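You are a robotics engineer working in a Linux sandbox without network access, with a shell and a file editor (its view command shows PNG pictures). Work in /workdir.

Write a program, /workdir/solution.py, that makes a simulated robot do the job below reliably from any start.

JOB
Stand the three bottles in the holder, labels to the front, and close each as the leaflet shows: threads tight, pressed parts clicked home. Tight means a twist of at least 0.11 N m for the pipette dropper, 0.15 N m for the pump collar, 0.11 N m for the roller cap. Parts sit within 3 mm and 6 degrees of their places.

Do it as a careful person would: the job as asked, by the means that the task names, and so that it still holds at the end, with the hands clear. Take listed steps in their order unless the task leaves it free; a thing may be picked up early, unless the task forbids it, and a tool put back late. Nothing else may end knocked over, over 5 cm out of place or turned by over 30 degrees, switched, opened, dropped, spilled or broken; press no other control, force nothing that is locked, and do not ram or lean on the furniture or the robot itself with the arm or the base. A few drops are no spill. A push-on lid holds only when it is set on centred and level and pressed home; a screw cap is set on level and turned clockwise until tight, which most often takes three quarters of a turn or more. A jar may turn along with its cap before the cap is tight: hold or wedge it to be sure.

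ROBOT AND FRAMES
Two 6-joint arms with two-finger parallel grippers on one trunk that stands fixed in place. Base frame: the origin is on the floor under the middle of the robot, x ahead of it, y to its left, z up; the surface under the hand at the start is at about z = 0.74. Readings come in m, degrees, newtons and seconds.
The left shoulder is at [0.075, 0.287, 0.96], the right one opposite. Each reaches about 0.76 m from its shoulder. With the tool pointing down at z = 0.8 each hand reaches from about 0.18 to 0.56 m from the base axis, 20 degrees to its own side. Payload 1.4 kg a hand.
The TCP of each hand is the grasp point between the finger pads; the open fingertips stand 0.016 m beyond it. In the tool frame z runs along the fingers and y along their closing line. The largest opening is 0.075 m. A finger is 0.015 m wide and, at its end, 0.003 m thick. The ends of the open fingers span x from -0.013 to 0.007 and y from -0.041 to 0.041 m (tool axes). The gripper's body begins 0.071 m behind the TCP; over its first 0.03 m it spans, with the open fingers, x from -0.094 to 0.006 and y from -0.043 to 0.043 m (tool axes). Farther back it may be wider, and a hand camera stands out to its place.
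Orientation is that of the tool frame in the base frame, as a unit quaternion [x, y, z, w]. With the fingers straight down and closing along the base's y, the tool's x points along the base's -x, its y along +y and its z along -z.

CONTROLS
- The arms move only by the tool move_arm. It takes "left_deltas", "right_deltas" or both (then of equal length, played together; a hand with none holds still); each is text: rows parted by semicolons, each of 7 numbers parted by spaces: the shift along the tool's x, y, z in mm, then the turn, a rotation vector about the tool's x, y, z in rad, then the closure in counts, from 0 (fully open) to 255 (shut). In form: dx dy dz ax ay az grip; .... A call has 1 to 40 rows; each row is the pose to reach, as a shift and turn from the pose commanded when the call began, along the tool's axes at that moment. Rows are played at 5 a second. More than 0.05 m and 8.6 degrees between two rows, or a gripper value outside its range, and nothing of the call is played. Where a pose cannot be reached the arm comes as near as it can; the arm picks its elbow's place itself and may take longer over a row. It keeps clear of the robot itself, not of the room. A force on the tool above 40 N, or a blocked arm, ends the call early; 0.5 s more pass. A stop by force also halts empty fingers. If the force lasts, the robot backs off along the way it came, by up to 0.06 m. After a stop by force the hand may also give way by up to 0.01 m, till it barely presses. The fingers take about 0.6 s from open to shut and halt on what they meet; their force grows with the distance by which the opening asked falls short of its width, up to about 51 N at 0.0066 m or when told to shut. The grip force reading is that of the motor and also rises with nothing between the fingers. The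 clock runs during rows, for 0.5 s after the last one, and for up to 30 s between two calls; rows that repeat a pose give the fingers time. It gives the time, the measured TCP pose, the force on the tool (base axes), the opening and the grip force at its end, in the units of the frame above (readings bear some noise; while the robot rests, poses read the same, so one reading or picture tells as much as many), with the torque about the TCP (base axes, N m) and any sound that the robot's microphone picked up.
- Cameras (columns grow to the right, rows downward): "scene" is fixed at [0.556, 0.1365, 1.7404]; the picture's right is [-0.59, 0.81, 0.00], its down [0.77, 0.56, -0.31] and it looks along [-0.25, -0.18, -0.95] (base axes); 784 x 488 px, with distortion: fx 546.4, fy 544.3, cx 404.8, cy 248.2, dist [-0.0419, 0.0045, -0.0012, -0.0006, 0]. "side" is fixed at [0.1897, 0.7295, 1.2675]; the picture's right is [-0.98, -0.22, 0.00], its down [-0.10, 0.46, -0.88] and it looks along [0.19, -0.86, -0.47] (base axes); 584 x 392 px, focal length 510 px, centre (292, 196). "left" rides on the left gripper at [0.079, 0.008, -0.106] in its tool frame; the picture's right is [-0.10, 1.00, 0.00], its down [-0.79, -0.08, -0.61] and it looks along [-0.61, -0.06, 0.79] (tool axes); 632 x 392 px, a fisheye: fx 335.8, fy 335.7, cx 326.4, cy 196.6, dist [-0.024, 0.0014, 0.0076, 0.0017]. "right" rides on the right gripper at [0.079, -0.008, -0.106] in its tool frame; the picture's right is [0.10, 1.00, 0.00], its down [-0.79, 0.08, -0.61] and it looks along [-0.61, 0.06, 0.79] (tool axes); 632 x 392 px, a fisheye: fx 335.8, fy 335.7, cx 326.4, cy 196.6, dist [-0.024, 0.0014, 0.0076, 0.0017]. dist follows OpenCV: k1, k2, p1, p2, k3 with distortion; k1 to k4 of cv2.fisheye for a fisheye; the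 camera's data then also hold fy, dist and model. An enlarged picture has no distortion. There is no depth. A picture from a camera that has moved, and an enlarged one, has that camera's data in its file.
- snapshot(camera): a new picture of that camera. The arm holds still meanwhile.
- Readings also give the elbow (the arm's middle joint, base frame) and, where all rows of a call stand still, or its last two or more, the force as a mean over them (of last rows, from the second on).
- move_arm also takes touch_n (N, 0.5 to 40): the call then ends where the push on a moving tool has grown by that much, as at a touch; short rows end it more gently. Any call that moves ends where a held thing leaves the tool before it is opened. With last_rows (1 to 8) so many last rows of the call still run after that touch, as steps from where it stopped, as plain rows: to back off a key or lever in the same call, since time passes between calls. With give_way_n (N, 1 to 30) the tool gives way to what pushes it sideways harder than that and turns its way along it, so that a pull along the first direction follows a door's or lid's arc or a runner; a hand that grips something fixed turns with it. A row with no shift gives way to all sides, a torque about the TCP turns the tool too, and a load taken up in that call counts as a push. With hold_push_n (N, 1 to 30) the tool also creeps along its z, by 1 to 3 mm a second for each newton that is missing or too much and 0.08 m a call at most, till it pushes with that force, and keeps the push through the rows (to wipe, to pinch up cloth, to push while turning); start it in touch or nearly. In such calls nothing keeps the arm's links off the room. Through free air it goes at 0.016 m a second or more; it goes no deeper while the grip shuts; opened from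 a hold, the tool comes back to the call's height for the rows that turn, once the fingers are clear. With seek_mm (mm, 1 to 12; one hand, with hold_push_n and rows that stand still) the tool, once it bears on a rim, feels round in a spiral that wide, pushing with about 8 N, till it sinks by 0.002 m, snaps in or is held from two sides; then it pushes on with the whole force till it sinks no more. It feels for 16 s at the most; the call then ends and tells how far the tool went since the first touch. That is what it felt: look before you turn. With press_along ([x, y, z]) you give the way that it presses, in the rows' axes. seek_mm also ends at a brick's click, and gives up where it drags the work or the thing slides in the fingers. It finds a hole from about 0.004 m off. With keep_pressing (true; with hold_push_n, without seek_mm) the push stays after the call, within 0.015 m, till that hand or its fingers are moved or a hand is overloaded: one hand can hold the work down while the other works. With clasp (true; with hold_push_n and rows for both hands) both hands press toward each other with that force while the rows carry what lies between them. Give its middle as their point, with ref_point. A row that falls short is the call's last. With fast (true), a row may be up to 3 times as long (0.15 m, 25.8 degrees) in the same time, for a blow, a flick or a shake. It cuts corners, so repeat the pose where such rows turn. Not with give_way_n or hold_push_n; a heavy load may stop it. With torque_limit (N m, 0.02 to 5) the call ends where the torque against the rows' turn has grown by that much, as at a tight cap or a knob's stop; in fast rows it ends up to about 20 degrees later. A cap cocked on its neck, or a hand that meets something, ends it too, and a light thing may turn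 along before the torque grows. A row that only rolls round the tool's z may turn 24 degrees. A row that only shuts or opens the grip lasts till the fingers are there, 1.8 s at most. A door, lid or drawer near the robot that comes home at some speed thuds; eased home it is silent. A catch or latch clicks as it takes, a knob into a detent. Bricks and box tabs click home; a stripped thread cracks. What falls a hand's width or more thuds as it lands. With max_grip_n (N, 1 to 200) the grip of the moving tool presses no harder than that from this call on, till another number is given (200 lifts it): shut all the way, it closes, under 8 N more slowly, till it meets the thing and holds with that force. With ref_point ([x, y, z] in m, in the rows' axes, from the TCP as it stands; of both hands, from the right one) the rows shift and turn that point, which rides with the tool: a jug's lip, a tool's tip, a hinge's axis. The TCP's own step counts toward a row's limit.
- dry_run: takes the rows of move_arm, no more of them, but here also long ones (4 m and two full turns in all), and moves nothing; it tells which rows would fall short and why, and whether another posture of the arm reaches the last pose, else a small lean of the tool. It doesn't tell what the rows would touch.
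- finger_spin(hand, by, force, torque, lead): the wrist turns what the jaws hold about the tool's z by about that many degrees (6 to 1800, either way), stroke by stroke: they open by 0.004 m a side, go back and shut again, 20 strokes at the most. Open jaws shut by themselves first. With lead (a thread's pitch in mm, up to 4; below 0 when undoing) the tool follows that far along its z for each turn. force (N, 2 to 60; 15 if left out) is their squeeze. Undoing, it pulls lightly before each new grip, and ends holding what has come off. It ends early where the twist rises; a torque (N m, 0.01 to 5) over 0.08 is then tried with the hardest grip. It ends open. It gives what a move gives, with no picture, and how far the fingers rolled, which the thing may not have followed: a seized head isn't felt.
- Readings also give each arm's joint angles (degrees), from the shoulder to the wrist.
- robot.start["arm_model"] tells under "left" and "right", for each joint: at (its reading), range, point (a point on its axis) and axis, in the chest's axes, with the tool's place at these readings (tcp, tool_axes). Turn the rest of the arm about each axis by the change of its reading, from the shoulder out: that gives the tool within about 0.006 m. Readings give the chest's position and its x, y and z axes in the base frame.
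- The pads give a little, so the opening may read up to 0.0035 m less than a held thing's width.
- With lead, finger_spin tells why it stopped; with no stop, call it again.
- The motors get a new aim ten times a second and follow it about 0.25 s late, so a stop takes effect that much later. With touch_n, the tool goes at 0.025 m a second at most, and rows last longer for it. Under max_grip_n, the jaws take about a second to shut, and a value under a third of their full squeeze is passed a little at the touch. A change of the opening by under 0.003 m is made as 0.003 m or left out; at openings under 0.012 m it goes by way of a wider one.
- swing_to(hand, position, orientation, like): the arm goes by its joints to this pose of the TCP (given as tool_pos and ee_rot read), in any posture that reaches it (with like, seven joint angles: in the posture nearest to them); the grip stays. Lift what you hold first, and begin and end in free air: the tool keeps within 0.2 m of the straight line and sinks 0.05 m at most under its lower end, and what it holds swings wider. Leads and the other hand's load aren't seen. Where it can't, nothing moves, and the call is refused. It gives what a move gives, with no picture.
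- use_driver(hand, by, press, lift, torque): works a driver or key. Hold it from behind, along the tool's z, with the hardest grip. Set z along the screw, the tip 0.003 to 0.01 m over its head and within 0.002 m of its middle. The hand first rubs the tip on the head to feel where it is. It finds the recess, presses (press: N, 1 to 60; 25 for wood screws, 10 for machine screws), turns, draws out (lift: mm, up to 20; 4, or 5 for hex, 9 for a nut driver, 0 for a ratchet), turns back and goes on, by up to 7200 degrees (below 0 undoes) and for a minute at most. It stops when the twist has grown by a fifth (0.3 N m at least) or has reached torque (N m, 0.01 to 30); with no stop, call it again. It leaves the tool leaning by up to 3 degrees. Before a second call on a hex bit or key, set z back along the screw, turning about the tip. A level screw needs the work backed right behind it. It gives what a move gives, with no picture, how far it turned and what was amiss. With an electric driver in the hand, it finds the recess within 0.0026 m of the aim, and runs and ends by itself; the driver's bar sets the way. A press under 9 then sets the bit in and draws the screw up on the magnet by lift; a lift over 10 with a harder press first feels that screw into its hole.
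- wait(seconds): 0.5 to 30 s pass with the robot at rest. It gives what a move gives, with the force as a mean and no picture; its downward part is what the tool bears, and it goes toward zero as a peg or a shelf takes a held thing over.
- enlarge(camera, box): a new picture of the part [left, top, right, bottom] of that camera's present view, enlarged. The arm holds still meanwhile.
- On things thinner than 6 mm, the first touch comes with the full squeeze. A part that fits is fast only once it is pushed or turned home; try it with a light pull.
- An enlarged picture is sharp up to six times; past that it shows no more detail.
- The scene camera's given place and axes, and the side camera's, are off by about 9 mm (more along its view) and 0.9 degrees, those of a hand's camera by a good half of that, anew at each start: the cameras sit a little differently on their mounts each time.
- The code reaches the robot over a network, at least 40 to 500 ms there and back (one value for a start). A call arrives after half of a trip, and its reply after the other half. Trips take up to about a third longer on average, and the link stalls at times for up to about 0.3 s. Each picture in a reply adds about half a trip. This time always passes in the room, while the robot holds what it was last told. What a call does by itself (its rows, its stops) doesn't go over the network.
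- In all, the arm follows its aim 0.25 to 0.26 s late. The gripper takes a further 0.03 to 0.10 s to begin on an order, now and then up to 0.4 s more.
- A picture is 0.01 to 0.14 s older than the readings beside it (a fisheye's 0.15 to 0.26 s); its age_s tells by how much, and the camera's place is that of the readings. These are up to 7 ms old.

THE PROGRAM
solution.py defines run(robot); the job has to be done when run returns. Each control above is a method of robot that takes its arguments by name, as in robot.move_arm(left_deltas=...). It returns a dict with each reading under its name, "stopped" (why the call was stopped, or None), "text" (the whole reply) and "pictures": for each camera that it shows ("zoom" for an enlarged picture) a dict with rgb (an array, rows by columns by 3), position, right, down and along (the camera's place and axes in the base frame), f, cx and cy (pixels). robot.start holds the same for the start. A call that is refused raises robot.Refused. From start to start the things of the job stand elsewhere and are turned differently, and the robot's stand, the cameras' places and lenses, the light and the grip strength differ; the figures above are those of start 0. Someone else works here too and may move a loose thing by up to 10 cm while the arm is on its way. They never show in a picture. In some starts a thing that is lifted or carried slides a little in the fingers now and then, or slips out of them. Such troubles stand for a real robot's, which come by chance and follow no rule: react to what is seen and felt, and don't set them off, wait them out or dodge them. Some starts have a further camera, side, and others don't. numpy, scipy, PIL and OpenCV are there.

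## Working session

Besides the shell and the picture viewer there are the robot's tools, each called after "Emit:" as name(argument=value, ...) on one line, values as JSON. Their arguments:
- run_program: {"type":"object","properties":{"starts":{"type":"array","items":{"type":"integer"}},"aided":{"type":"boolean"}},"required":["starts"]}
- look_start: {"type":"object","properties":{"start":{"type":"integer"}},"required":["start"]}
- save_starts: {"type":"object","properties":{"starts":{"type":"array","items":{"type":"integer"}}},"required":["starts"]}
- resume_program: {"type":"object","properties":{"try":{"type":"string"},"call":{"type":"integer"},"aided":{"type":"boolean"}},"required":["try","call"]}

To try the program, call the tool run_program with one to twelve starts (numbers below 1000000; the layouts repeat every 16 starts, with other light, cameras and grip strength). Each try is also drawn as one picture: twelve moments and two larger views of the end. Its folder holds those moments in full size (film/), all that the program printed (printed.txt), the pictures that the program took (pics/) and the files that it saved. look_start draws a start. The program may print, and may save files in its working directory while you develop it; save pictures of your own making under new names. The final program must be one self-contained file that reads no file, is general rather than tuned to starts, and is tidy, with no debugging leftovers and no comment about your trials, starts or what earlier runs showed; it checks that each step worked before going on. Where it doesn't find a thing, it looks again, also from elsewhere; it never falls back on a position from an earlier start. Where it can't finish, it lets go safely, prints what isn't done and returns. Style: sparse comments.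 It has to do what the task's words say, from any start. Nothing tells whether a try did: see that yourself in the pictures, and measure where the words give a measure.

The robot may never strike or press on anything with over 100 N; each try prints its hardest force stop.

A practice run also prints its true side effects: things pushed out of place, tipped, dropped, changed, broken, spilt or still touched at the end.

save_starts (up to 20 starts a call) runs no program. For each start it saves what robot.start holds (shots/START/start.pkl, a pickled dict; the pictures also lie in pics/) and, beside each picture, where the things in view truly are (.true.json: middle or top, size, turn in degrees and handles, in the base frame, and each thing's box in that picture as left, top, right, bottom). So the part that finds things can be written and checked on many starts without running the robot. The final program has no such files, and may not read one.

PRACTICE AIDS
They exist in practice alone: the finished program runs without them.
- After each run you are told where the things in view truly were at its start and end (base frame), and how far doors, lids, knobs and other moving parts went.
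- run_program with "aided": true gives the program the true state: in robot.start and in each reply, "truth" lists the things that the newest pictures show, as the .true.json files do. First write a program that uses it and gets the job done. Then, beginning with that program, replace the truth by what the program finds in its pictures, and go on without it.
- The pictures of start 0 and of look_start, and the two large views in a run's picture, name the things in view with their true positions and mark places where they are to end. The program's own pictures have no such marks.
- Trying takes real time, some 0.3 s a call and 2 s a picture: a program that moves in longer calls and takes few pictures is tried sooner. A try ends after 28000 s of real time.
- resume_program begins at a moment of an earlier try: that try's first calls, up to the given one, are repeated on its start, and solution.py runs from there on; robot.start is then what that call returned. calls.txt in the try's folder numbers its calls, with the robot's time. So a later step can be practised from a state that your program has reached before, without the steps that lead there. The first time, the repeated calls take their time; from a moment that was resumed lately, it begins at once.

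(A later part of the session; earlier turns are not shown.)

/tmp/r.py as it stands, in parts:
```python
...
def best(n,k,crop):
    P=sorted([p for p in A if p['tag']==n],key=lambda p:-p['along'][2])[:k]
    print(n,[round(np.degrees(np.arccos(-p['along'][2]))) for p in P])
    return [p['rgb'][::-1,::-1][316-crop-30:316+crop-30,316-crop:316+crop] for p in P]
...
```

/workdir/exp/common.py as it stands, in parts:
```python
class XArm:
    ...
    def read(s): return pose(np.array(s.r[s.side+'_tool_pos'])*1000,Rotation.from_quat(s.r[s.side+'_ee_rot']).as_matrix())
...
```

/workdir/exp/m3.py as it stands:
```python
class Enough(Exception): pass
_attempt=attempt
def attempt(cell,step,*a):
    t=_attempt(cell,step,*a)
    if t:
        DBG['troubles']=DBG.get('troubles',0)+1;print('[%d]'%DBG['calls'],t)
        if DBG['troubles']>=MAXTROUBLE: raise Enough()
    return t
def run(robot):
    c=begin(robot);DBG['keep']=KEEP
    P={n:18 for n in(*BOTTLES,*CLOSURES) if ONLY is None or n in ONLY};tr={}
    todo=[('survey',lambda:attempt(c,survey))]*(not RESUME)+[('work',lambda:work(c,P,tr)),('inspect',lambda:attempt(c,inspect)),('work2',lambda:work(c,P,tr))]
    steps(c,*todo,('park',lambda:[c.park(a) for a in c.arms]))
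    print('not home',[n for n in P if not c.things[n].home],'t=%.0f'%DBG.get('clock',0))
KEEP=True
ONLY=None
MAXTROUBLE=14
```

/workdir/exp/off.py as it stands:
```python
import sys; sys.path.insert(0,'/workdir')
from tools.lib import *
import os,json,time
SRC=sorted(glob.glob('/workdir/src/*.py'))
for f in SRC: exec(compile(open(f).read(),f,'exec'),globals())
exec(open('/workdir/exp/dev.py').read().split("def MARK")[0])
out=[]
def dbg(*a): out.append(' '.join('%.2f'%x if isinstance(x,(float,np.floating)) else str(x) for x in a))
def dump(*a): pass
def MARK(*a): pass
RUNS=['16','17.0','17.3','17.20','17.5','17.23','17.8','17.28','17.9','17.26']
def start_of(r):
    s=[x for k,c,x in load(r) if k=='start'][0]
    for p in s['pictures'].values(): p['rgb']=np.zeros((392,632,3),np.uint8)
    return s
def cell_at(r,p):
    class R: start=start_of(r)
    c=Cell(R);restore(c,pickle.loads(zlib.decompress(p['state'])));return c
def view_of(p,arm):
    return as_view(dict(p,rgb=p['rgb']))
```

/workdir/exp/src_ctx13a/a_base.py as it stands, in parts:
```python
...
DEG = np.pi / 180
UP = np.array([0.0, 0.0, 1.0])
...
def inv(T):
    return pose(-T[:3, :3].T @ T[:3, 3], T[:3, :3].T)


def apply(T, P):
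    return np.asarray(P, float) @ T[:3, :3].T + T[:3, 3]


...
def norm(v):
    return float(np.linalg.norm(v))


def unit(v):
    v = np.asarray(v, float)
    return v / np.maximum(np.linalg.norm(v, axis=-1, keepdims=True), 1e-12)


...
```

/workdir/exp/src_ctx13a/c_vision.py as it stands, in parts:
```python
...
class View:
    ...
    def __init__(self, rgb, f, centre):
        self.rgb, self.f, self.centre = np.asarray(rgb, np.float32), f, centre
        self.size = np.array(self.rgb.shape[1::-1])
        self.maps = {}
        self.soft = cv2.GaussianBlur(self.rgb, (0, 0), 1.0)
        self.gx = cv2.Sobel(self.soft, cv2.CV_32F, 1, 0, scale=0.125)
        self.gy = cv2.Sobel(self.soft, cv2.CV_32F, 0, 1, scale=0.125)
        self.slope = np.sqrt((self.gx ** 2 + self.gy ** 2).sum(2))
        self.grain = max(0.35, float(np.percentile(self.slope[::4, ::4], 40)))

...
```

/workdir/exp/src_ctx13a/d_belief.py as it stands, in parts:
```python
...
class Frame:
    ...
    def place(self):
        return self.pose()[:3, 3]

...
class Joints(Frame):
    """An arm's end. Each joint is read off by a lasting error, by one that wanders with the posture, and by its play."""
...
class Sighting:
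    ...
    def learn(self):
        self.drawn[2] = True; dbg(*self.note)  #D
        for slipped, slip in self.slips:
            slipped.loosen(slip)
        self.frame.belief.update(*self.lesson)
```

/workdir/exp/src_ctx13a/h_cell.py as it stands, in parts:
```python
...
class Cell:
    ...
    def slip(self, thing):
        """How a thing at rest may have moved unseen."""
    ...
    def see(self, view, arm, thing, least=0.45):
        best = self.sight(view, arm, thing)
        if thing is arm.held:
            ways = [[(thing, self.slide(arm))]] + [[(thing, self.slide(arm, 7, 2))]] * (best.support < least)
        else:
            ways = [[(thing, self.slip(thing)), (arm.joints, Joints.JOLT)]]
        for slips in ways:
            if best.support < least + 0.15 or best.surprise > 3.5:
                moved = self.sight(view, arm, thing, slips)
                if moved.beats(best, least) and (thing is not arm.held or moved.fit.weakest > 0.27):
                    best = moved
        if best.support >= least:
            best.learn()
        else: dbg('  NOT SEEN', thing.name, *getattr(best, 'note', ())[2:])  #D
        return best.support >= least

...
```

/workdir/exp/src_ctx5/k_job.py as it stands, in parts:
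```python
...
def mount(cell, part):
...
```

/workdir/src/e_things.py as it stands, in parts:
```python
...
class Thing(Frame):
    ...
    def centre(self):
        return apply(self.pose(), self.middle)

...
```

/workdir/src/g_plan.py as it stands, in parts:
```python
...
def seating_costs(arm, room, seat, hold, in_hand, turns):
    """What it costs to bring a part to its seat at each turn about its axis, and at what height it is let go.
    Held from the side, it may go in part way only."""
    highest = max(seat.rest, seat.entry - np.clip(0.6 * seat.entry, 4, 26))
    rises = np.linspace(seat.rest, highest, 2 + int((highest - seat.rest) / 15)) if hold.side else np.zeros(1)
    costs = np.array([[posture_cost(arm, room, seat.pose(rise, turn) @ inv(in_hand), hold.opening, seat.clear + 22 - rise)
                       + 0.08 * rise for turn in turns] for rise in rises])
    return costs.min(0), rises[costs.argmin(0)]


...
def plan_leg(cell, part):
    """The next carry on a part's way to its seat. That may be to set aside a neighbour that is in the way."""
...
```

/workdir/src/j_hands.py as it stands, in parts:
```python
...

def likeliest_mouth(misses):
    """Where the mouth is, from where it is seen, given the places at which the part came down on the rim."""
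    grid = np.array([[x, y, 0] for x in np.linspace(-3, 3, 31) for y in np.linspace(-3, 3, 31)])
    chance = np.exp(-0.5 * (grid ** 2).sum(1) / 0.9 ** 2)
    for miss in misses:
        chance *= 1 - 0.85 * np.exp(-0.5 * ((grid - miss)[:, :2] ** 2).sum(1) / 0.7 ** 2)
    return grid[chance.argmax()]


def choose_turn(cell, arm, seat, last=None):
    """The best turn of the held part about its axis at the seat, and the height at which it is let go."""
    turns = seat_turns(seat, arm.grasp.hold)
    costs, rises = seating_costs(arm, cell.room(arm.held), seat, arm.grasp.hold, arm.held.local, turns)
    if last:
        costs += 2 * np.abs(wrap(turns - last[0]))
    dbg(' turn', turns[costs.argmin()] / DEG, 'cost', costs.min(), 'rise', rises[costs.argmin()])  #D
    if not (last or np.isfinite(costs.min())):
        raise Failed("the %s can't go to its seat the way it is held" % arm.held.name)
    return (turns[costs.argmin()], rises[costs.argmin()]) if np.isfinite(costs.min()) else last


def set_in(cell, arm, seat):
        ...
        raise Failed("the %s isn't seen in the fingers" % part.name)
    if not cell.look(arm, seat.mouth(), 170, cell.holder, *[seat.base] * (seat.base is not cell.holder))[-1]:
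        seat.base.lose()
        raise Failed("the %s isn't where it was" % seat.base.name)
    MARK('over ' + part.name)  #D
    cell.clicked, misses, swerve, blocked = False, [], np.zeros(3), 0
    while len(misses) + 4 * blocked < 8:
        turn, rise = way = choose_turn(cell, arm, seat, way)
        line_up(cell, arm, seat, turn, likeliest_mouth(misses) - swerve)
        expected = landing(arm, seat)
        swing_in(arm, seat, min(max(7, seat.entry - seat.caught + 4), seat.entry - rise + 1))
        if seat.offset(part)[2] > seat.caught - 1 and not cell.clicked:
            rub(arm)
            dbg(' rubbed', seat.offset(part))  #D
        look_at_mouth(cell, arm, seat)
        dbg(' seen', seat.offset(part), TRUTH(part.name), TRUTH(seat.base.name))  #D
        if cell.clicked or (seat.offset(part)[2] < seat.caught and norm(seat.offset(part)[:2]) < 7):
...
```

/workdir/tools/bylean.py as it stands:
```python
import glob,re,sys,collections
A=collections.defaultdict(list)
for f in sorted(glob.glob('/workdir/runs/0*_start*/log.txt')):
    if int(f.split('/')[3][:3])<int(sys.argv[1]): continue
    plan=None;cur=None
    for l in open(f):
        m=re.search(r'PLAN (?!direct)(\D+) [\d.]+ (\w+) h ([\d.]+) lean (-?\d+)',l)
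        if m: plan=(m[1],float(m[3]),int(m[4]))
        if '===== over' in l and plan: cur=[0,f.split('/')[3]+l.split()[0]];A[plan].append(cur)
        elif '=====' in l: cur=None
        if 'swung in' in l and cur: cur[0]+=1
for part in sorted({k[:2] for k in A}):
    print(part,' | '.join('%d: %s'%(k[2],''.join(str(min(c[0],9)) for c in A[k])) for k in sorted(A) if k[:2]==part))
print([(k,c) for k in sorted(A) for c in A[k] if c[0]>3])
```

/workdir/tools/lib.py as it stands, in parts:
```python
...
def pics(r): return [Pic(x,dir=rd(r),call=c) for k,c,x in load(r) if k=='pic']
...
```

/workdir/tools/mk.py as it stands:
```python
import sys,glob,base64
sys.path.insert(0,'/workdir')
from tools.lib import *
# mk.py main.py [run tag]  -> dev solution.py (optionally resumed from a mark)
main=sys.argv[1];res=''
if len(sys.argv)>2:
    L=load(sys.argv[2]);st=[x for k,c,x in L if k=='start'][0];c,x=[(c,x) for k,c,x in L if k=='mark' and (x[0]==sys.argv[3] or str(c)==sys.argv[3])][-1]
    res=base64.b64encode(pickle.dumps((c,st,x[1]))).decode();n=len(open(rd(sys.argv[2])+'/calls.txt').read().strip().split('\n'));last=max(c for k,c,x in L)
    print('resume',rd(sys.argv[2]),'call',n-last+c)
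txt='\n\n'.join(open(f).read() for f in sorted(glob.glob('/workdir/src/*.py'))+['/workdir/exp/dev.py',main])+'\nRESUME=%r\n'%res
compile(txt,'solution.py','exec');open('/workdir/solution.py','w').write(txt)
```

View /workdir/v/a.jpg

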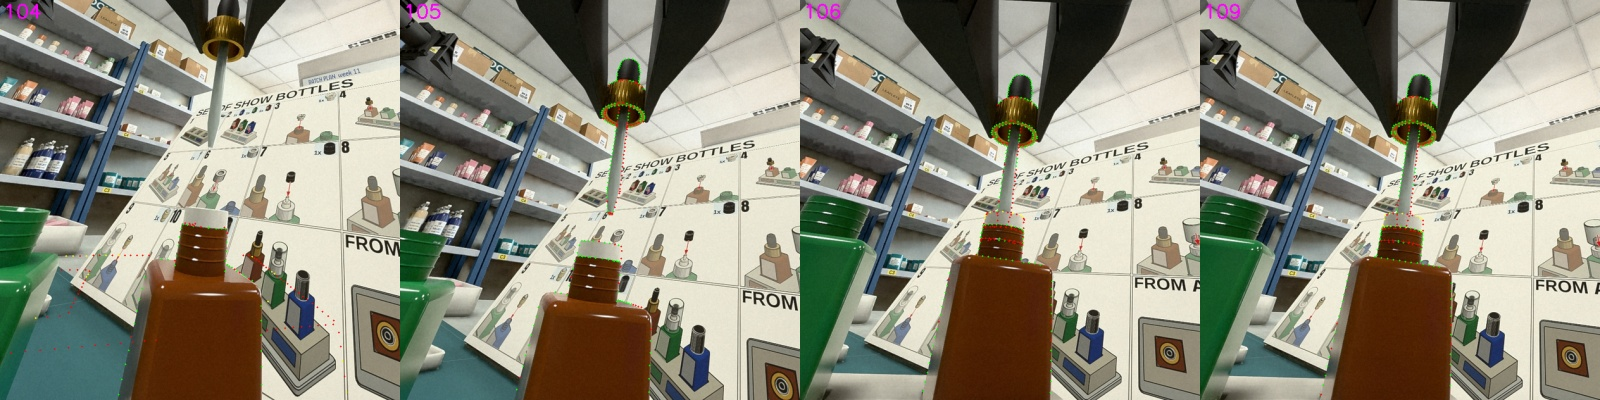

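```bash
cd /workdir; python3 - <<'E'
import sys; sys.path.insert(0,'/workdir')
from tools.ed import *
sub('src/c_vision.py','        self.maps = {}\n','        self.maps, self.anchored = {}, False\n')
sub('src/h_cell.py','''            ways = [[(thing, self.slip(thing)), (arm.joints, Joints.JOLT)]]
''','''            ways = [[(thing, self.slip(thing))] + [(arm.joints, Joints.JOLT)] * (not view.anchored)]
''')
sub('src/h_cell.py','''            best.learn()
        else: dbg''','''            best.learn()
            view.anchored |= thing.home and best.support > 0.6 and best.fit.weakest > 0.3 and best.fit.count > 60
        else: dbg''')
sub('src/g_plan.py','''    return costs.min(0), rises[costs.argmin(0)]
''','''    eye = apply(inv(in_hand), arm.mount[:3, 3]) - hold.height * UP
    flat_view = np.clip(1.2 * (19 - np.arcsin(abs(unit(eye)[2])) / DEG), 0, 8) * (seat.play < 0.7 and not seat.keyed)
    return costs.min(0) + flat_view, rises[costs.argmin(0)]
''')
cut('src/j_hands.py','def likeliest_mouth','def choose_turn','''def likeliest_mouth(misses, ray):
    """Where the mouth is, from where it is seen, given the places at which the part came down on the rim.
    The flatter the camera's ray, the less sure is the way along it."""
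    grid = np.array([[x, y, 0] for x in np.linspace(-5, 5, 51) for y in np.linspace(-5, 5, 51)])
    along = 2.2 * ray[:2] * norm(ray[:2]) ** 7
    chance = np.exp(-0.5 * (grid[:, :2] @ np.linalg.inv(0.8 * np.eye(2) + np.outer(along, along)) * grid[:, :2]).sum(1))
    for miss in misses:
        chance *= 1 - 0.85 * np.exp(-0.5 * ((grid - miss)[:, :2] ** 2).sum(1) / 0.7 ** 2)
    return grid[chance.argmax()]


''')
sub('src/j_hands.py','likeliest_mouth(misses) - swerve','likeliest_mouth(misses, unit(part.centre() - arm.camera.place())) - swerve')
E
sed -n '/def likeliest_mouth/,/def set_in/p' src/j_hands.py; cat exp/planat.py; grep -n 'PLAN.*wiper\|= wiper\|= dropper' runs/040_start111/log.txt; grep -n "JOLT" src/*.py
```

```text
def likeliest_mouth(misses, ray):
    """Where the mouth is, from where it is seen, given the places at which the part came down on the rim.
    The flatter the camera's ray, the less sure is the way along it."""
    grid = np.array([[x, y, 0] for x in np.linspace(-5, 5, 51) for y in np.linspace(-5, 5, 51)])
    along = 2.2 * ray[:2] * norm(ray[:2]) ** 7
    chance = np.exp(-0.5 * (grid[:, :2] @ np.linalg.inv(0.8 * np.eye(2) + np.outer(along, along)) * grid[:, :2]).sum(1))
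    for miss in misses:
        chance *= 1 - 0.85 * np.exp(-0.5 * ((grid - miss)[:, :2] ** 2).sum(1) / 0.7 ** 2)
    return grid[chance.argmax()]


def choose_turn(cell, arm, seat, last=None):
    """The best turn of the held part about its axis at the seat, and the height at which it is let go."""
    turns = seat_turns(seat, arm.grasp.hold)
    costs, rises = seating_costs(arm, cell.room(arm.held), seat, arm.grasp.hold, arm.held.local, turns)
    if last:
        costs += 2 * np.abs(wrap(turns - last[0]))
    dbg(' turn', turns[costs.argmin()] / DEG, 'cost', costs.min(), 'rise', rises[costs.argmin()])  #D
    if not (last or np.isfinite(costs.min())):
        raise Failed("the %s can't go to its seat the way it is held" % arm.held.name)
    return (turns[costs.argmin()], rises[costs.argmin()]) if np.isfinite(costs.min()) else last


def set_in(cell, arm, seat):
exec(open('/workdir/exp/off.py').read())
r,name=sys.argv[1],sys.argv[2]
for call in map(int,sys.argv[3:]):
    m=[x for k,c,x in load(r) if k=='mark' and c==call][-1];c=cell_at(r,dict(state=m[1]));out.clear()
    try: g,spot=plan_leg(c,c.things[name]);print('->',g.part.name,g.arm.side,g.hold.height,round(g.lean/DEG),round(g.bank/DEG),spot is not None)
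    except Failed as e: print(e)
    print('\n'.join(l[:130] for l in out))
408:[205] ===== wiper t=425 real 627
409:[205] PLAN direct wiper 48.508 here 18.011 there 1.658
410:[205] PLAN wiper 26.446 right h 12 lean 15 spin 0 bank 0 via (array([ 377.16, -188.6 ,  743.9 ]), 60)
439:[224] ===== wiper t=470 real 688
440:[224] PLAN direct wiper 16.721 here 2.192 there 1.657
441:[224] PLAN wiper 11.028 right h 12 lean 15 spin 0 bank 0 via (array([ 409.05, -189.65,  743.88]), 80)
464:[246] ===== wiper t=514 real 734
495:[252] PLAN direct wiper 3.652 here 0.883 there 1.660
496:[252] PLAN wiper 3.652 right h 12 lean -24 spin 0 bank 0 via None
697:[343] ===== wiper t=738 real 1015
698:[343] PLAN direct wiper 1.021 here 0.495 there 0.527
699:[343] PLAN wiper 1.021 left h 9.400 lean 15 spin 310 bank 0 via None
808:[398] ===== dropper t=843 real 1142
858:[424] ===== dropper t=902 real 1210
src/d_belief.py:106:    JOLT = np.diag((ERRORS * [[0], [2.5], [2]]).ravel() ** 2)
src/h_cell.py:87:            ways = [[(thing, self.slip(thing))] + [(arm.joints, Joints.JOLT)] * (not view.anchored)]
```

```bash
cd /workdir; python3 exp/planat.py 40.111 wiper 205 224; python3 exp/planat.py 40.100 cover 400; python3 exp/planat.py 37.74 cover $(grep -m1 '= cover' runs/037_start74/log.txt | sed -E 's/\[([0-9]+)\].*/\1/'); python3 exp/planat.py 40.104 "blue bottle" 135 150; cat exp/planchk.py
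```

```text
-> dropper right 62 46 0 True
PLAN direct wiper 48.51 here 18.01 there 1.93
PLAN wiper 26.45 right h 12 lean 15 spin 0 bank 0 via (array([ 377.16, -188.6 ,  743.9 ]), 60)
PLAN direct dropper inf here 36.17 there 1.48
PLAN dropper 48.69 right h 62 lean 46 spin 0 bank 0 via (array([ 389.52, -285.13,  743.97]), 10)
-> wiper right 12 15 0 True
PLAN direct wiper 16.72 here 2.19 there 1.93
PLAN wiper 11.03 right h 12 lean 15 spin 0 bank 0 via (array([ 409.05, -189.65,  743.88]), 80)
-> cover left 26 22 0 True
PLAN direct cover 13.26 here 0.02 there 0.17
PLAN cover 6.47 left h 26 lean 22 spin 340 bank 0 via (array([551.71,  48.03, 743.98]), 350)
-> cover right 26 40 0 False
PLAN direct cover 3.92 here 0.04 there 0.02
PLAN cover 3.92 right h 26 lean 40 spin 50 bank 0 via None
-> blue bottle left 52 28 0 True
PLAN direct blue bottle 5.98 here 0.15 there 1.46
PLAN blue bottle 5.98 left h 52 lean 28 spin 180 bank 0 via None
-> blue bottle left 52 28 0 True
PLAN direct blue bottle 4.71 here 0.12 there 1.46
PLAN blue bottle 4.71 left h 52 lean 28 spin 180 bank 0 via None
exec(open('/workdir/exp/off.py').read())
DROP={3:(-.71,.70,0),8:(-.89,.46,0),12:(.42,-.9,0),15:(.54,-.81,-.22)}
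def fake(st):
    class R: start=pickle.load(open(f'/workdir/shots/{st}/start.pkl','rb'))
    c=Cell(R);DBG['truth']={}
    for s in (st,st+16,st+32):
      for f in glob.glob(f'/workdir/shots/{s}/pics/*.true.json'):
        j=json.load(open(f))
        for t in (j if isinstance(j,list) else j['things']):
            if t['name'] in NAMES: DBG['truth'].setdefault(NAMES[t['name']],t)
    from_truth(c);th=c.things;g=th['grey tray'];g.known=True;g.local=th['rack'].local@pose([0,-72,0]);th['pump'].attach(th['rack'])
    if st in DROP:
        z=unit(DROP[st]);x=unit(np.cross(UP,z));th['dropper'].local=pose(np.array(DBG['truth']['dropper']['centre'])*1000,np.c_[x,np.cross(z,x),z])@pose([0,0,-49.5])
    if st==15: th['wiper'].local=pose([476,-166,751],rot_z(-161*DEG)@rot([0,71*DEG,0]))@pose([0,0,-6.6])
    return c
def f(l): return l[5:].replace('None','').replace('array','').replace('np.float64','')
for st in map(int,sys.argv[2:]):
    c=fake(st);th=c.things;print('--',st,[n for n in th if not th[n].known]);t0=time.time();line=[]
    for n in(*BOTTLES,*CLOSURES):
        p=th[n];seat=c.seats[n]
        for leg in range(5*(p.known and(sys.argv[1]=='all' or n in sys.argv[1]))):
            out.clear()
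            try: g,spot=plan_leg(c,p)
            except Failed as e: line.append('FAIL '+str(e));break
            cost=[float(l.split(g.part.name)[1].split()[0]) for l in out if l.startswith('PLAN '+g.part.name)][0 if g.part is p else -1]
            line.append('%s:%s%d%s/%.0f%s'%(g.part.name[:5],g.arm.side[0],round(g.lean/DEG),'h%d s%d'%(g.hold.height,g.spin/DEG) if g.hold.side else 'N'*(g.hold.cost>0),cost,'>' if spot is not None else''))
            if spot is None: break
            g.part.put(c.belief.room,spot,np.zeros((6,6)))
        p.put(seat.base,seat.local,np.zeros((6,6)));p.known=p.home=True
        if n in SCREWED and sys.argv[1]=='all': g,sw=plan_strokes(c,p,np.pi);line.append('(%s%d %d)'%(g.arm.side[0],round(g.lean/DEG),round(sw/DEG)))
    print('  ',' '.join(line),'%.0fs'%(time.time()-t0),flush=True)
```

```bash
cd /workdir; cat > exp/t5.py <<'E'
exec(open('/workdir/exp/off.py').read())
r='40.111';p=[p for p in pics(r) if p['at']==254][0];c=cell_at(r,p);out.clear();plan_leg(c,c.things['wiper']);print('\n'.join(l[:130] for l in out))
E
python3 exp/t5.py; (python3 exp/planchk.py all 0 1 2 3 4 5 6 7 > /tmp/p1.txt &  python3 exp/planchk.py all 8 9 10 11 12 13 14 15 > /tmp/p2.txt; wait); cat /tmp/p1.txt /tmp/p2.txt | cut -c1-330
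```

```text
PLAN direct wiper 3.91 here 0.88 there 1.93
PLAN wiper 3.91 right h 12 lean 34 spin 180 bank 0 via None
-- 0 []
   brown:l22/0 green:l22/0 blue :l22/1 dropp:r8h62 s0/11> wiper:r22/1 dropp:r28h62 s180/4 (r8 180) pump:r8/1 colla:r22/1 (r15 180) butto:r8/1 cover:l22/1 ball:r22/1 cap:r22/1 (r15 180) 15s
-- 1 []
   brown:r34/3 green:l28/2 blue :l22/1 wiper:r22/1 dropp:r0h62 s0/7 (r8 180) pump:r15/1 colla:r22/1 (r15 180) butto:r15/1 cover:l34/2 ball:r22/1 cap:l22/1 (r15 180) 11s
-- 2 []
   brown:r34/4 green:l34/2 blue :l28/1 wiper:r22/1 dropp:r-24h62 s0/7 (r8 180) pump:r8/1 colla:r22/1 (r15 180) butto:r8/0 cover:r22/0 ball:r22/1 cap:r15/0 (r15 180) 6s
-- 3 []
   brown:l40/3 green:l34/2 blue :l28/1 wiper:r28/2 dropp:r22h84 s180/8 (r28 80) pump:r28/2 colla:r22/1 (r15 160) butto:r15/1 cover:l34/2 ball:r22/1 cap:r28/1 (r15 180) 6s
-- 4 []
   brown:r40/8> brown:r8/0 green:l28/8> green:r34/2 blue :l40/11> blue :r34/4 wiper:r22/1 dropp:r15h62 s0/10> dropp:r28h62 s180/4 (r8 180) pump:r28/2 colla:r22/1 (r22 130) butto:r22/1 cover:l22/6> cover:r34/2 ball:r28/2 cap:r28/2 (r28 70) 17s
-- 5 []
   brown:r40/4 green:r40/5 blue :l8/6> blue :r28/1 wiper:r22/1 dropp:r-9h84 s0/8 (r8 180) pump:r8/1 colla:r22/1 (r8 180) butto:r8/0 cover:r22/1 ball:r22/1 cap:r15/0 (r8 180) 15s
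-- 6 []
   brown:l15/0 green:l28/2 blue :l8/6> blue :r28/1 wiper:r22/2 dropp:r34h62 s180/3 (r8 180) pump:r8/1 colla:r22/1 (r15 180) butto:r8/0 cover:r28/1 ball:r22/1 cap:r15/1 (r15 180) 10s
-- 7 []
   brown:l28/2 green:l28/2 blue :l15/5> blue :r22/1 wiper:r22/1 dropp:r-17h62 s0/4 (r8 180) pump:r15/1 colla:r22/1 (r8 160) butto:r8/0 cover:r22/1 ball:r22/1 cap:r15/0 (r15 170) 10s
-- 8 []
   brown:l15/0 green:l15/0 blue :l15/0 wiper:r22/1 dropp:l40h84 s180/8 (l8 180) pump:r15/1 colla:r22/1 (l8 160) butto:r8/0 cover:l15/0 ball:r22/1 cap:l15/0 (r15 180) 7s
-- 9 []
   brown:r40/4 green:r34/3 blue :l15/5> blue :r22/1 wiper:r22/1 dropp:r-24h62 s0/4 (r8 180) pump:r15/1 colla:r22/1 (r15 160) butto:r8/0 cover:r22/0 ball:r22/1 cap:r15/0 (r15 180) 9s
-- 10 []
   brown:l34/3 green:l34/3 blue :l22/7> blue :r34/2 wiper:r22/1 dropp:r28h62 s180/3 (r8 180) pump:r15/1 colla:r22/1 (r15 180) butto:r15/1 cover:l34/3 ball:r22/1 cap:r22/1 (r15 180) 8s
-- 11 []
   brown:l46/8 green:l15/7> green:r40/3 blue :l22/8> blue :r40/3 wiper:r34/3 dropp:r-17h62 s0/5 (r34 80) pump:r34/3 colla:r28/2 (r28 70) butto:r28/2 cover:r34/2 ball:r28/2 cap:r28/1 (r28 80) 10s
-- 12 []
   brown:l22/3 green:l15/1 blue :l22/6> blue :l28/1 wiper:r22/1 dropp:r-9h84 s0/12 (l8 180) pump:r34/3 colla:r28/3 (l22 140) butto:r28/2 cover:l22/0 ball:r40/6 cap:l28/2 (l28 70) 8s
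-- 13 []
   brown:l8/0 green:l15/1 blue :l28/2 wiper:r22/1 dropp:r40h62 s180/6 (l8 180) pump:r8/1 colla:r22/1 (r15 180) butto:r8/0 cover:l22/0 ball:r22/1 cap:r22/1 (r15 180) 7s
-- 14 []
   brown:l40/9> brown:r34/2 green:l15/6> green:l34/2 blue :l15/5> blue :l22/1 wiper:r28/2 dropp:r8h62 s0/11> dropp:r0h62 s0/6 (r28 80) pump:r22/2 colla:r22/1 (r22 120) butto:r22/1 cover:l34/3 ball:r22/1 cap:l22/1 (r15 160) 26s
-- 15 []
   brown:l22/1 green:l28/1 blue :l34/7> blue :r28/1 dropp:r40h62 s0/45> wiper:r46h12 s180/4 dropp:r-9h62 s0/5 (l8 180) pump:r34/3 colla:r28/2 (l22 90) butto:r28/2 cover:l28/1 ball:r28/2 cap:l34/2 (r28 80) 19s
```

```bash
cd /workdir
python3 tools/mk.py exp/m3.py
```

```text
(no output)
```

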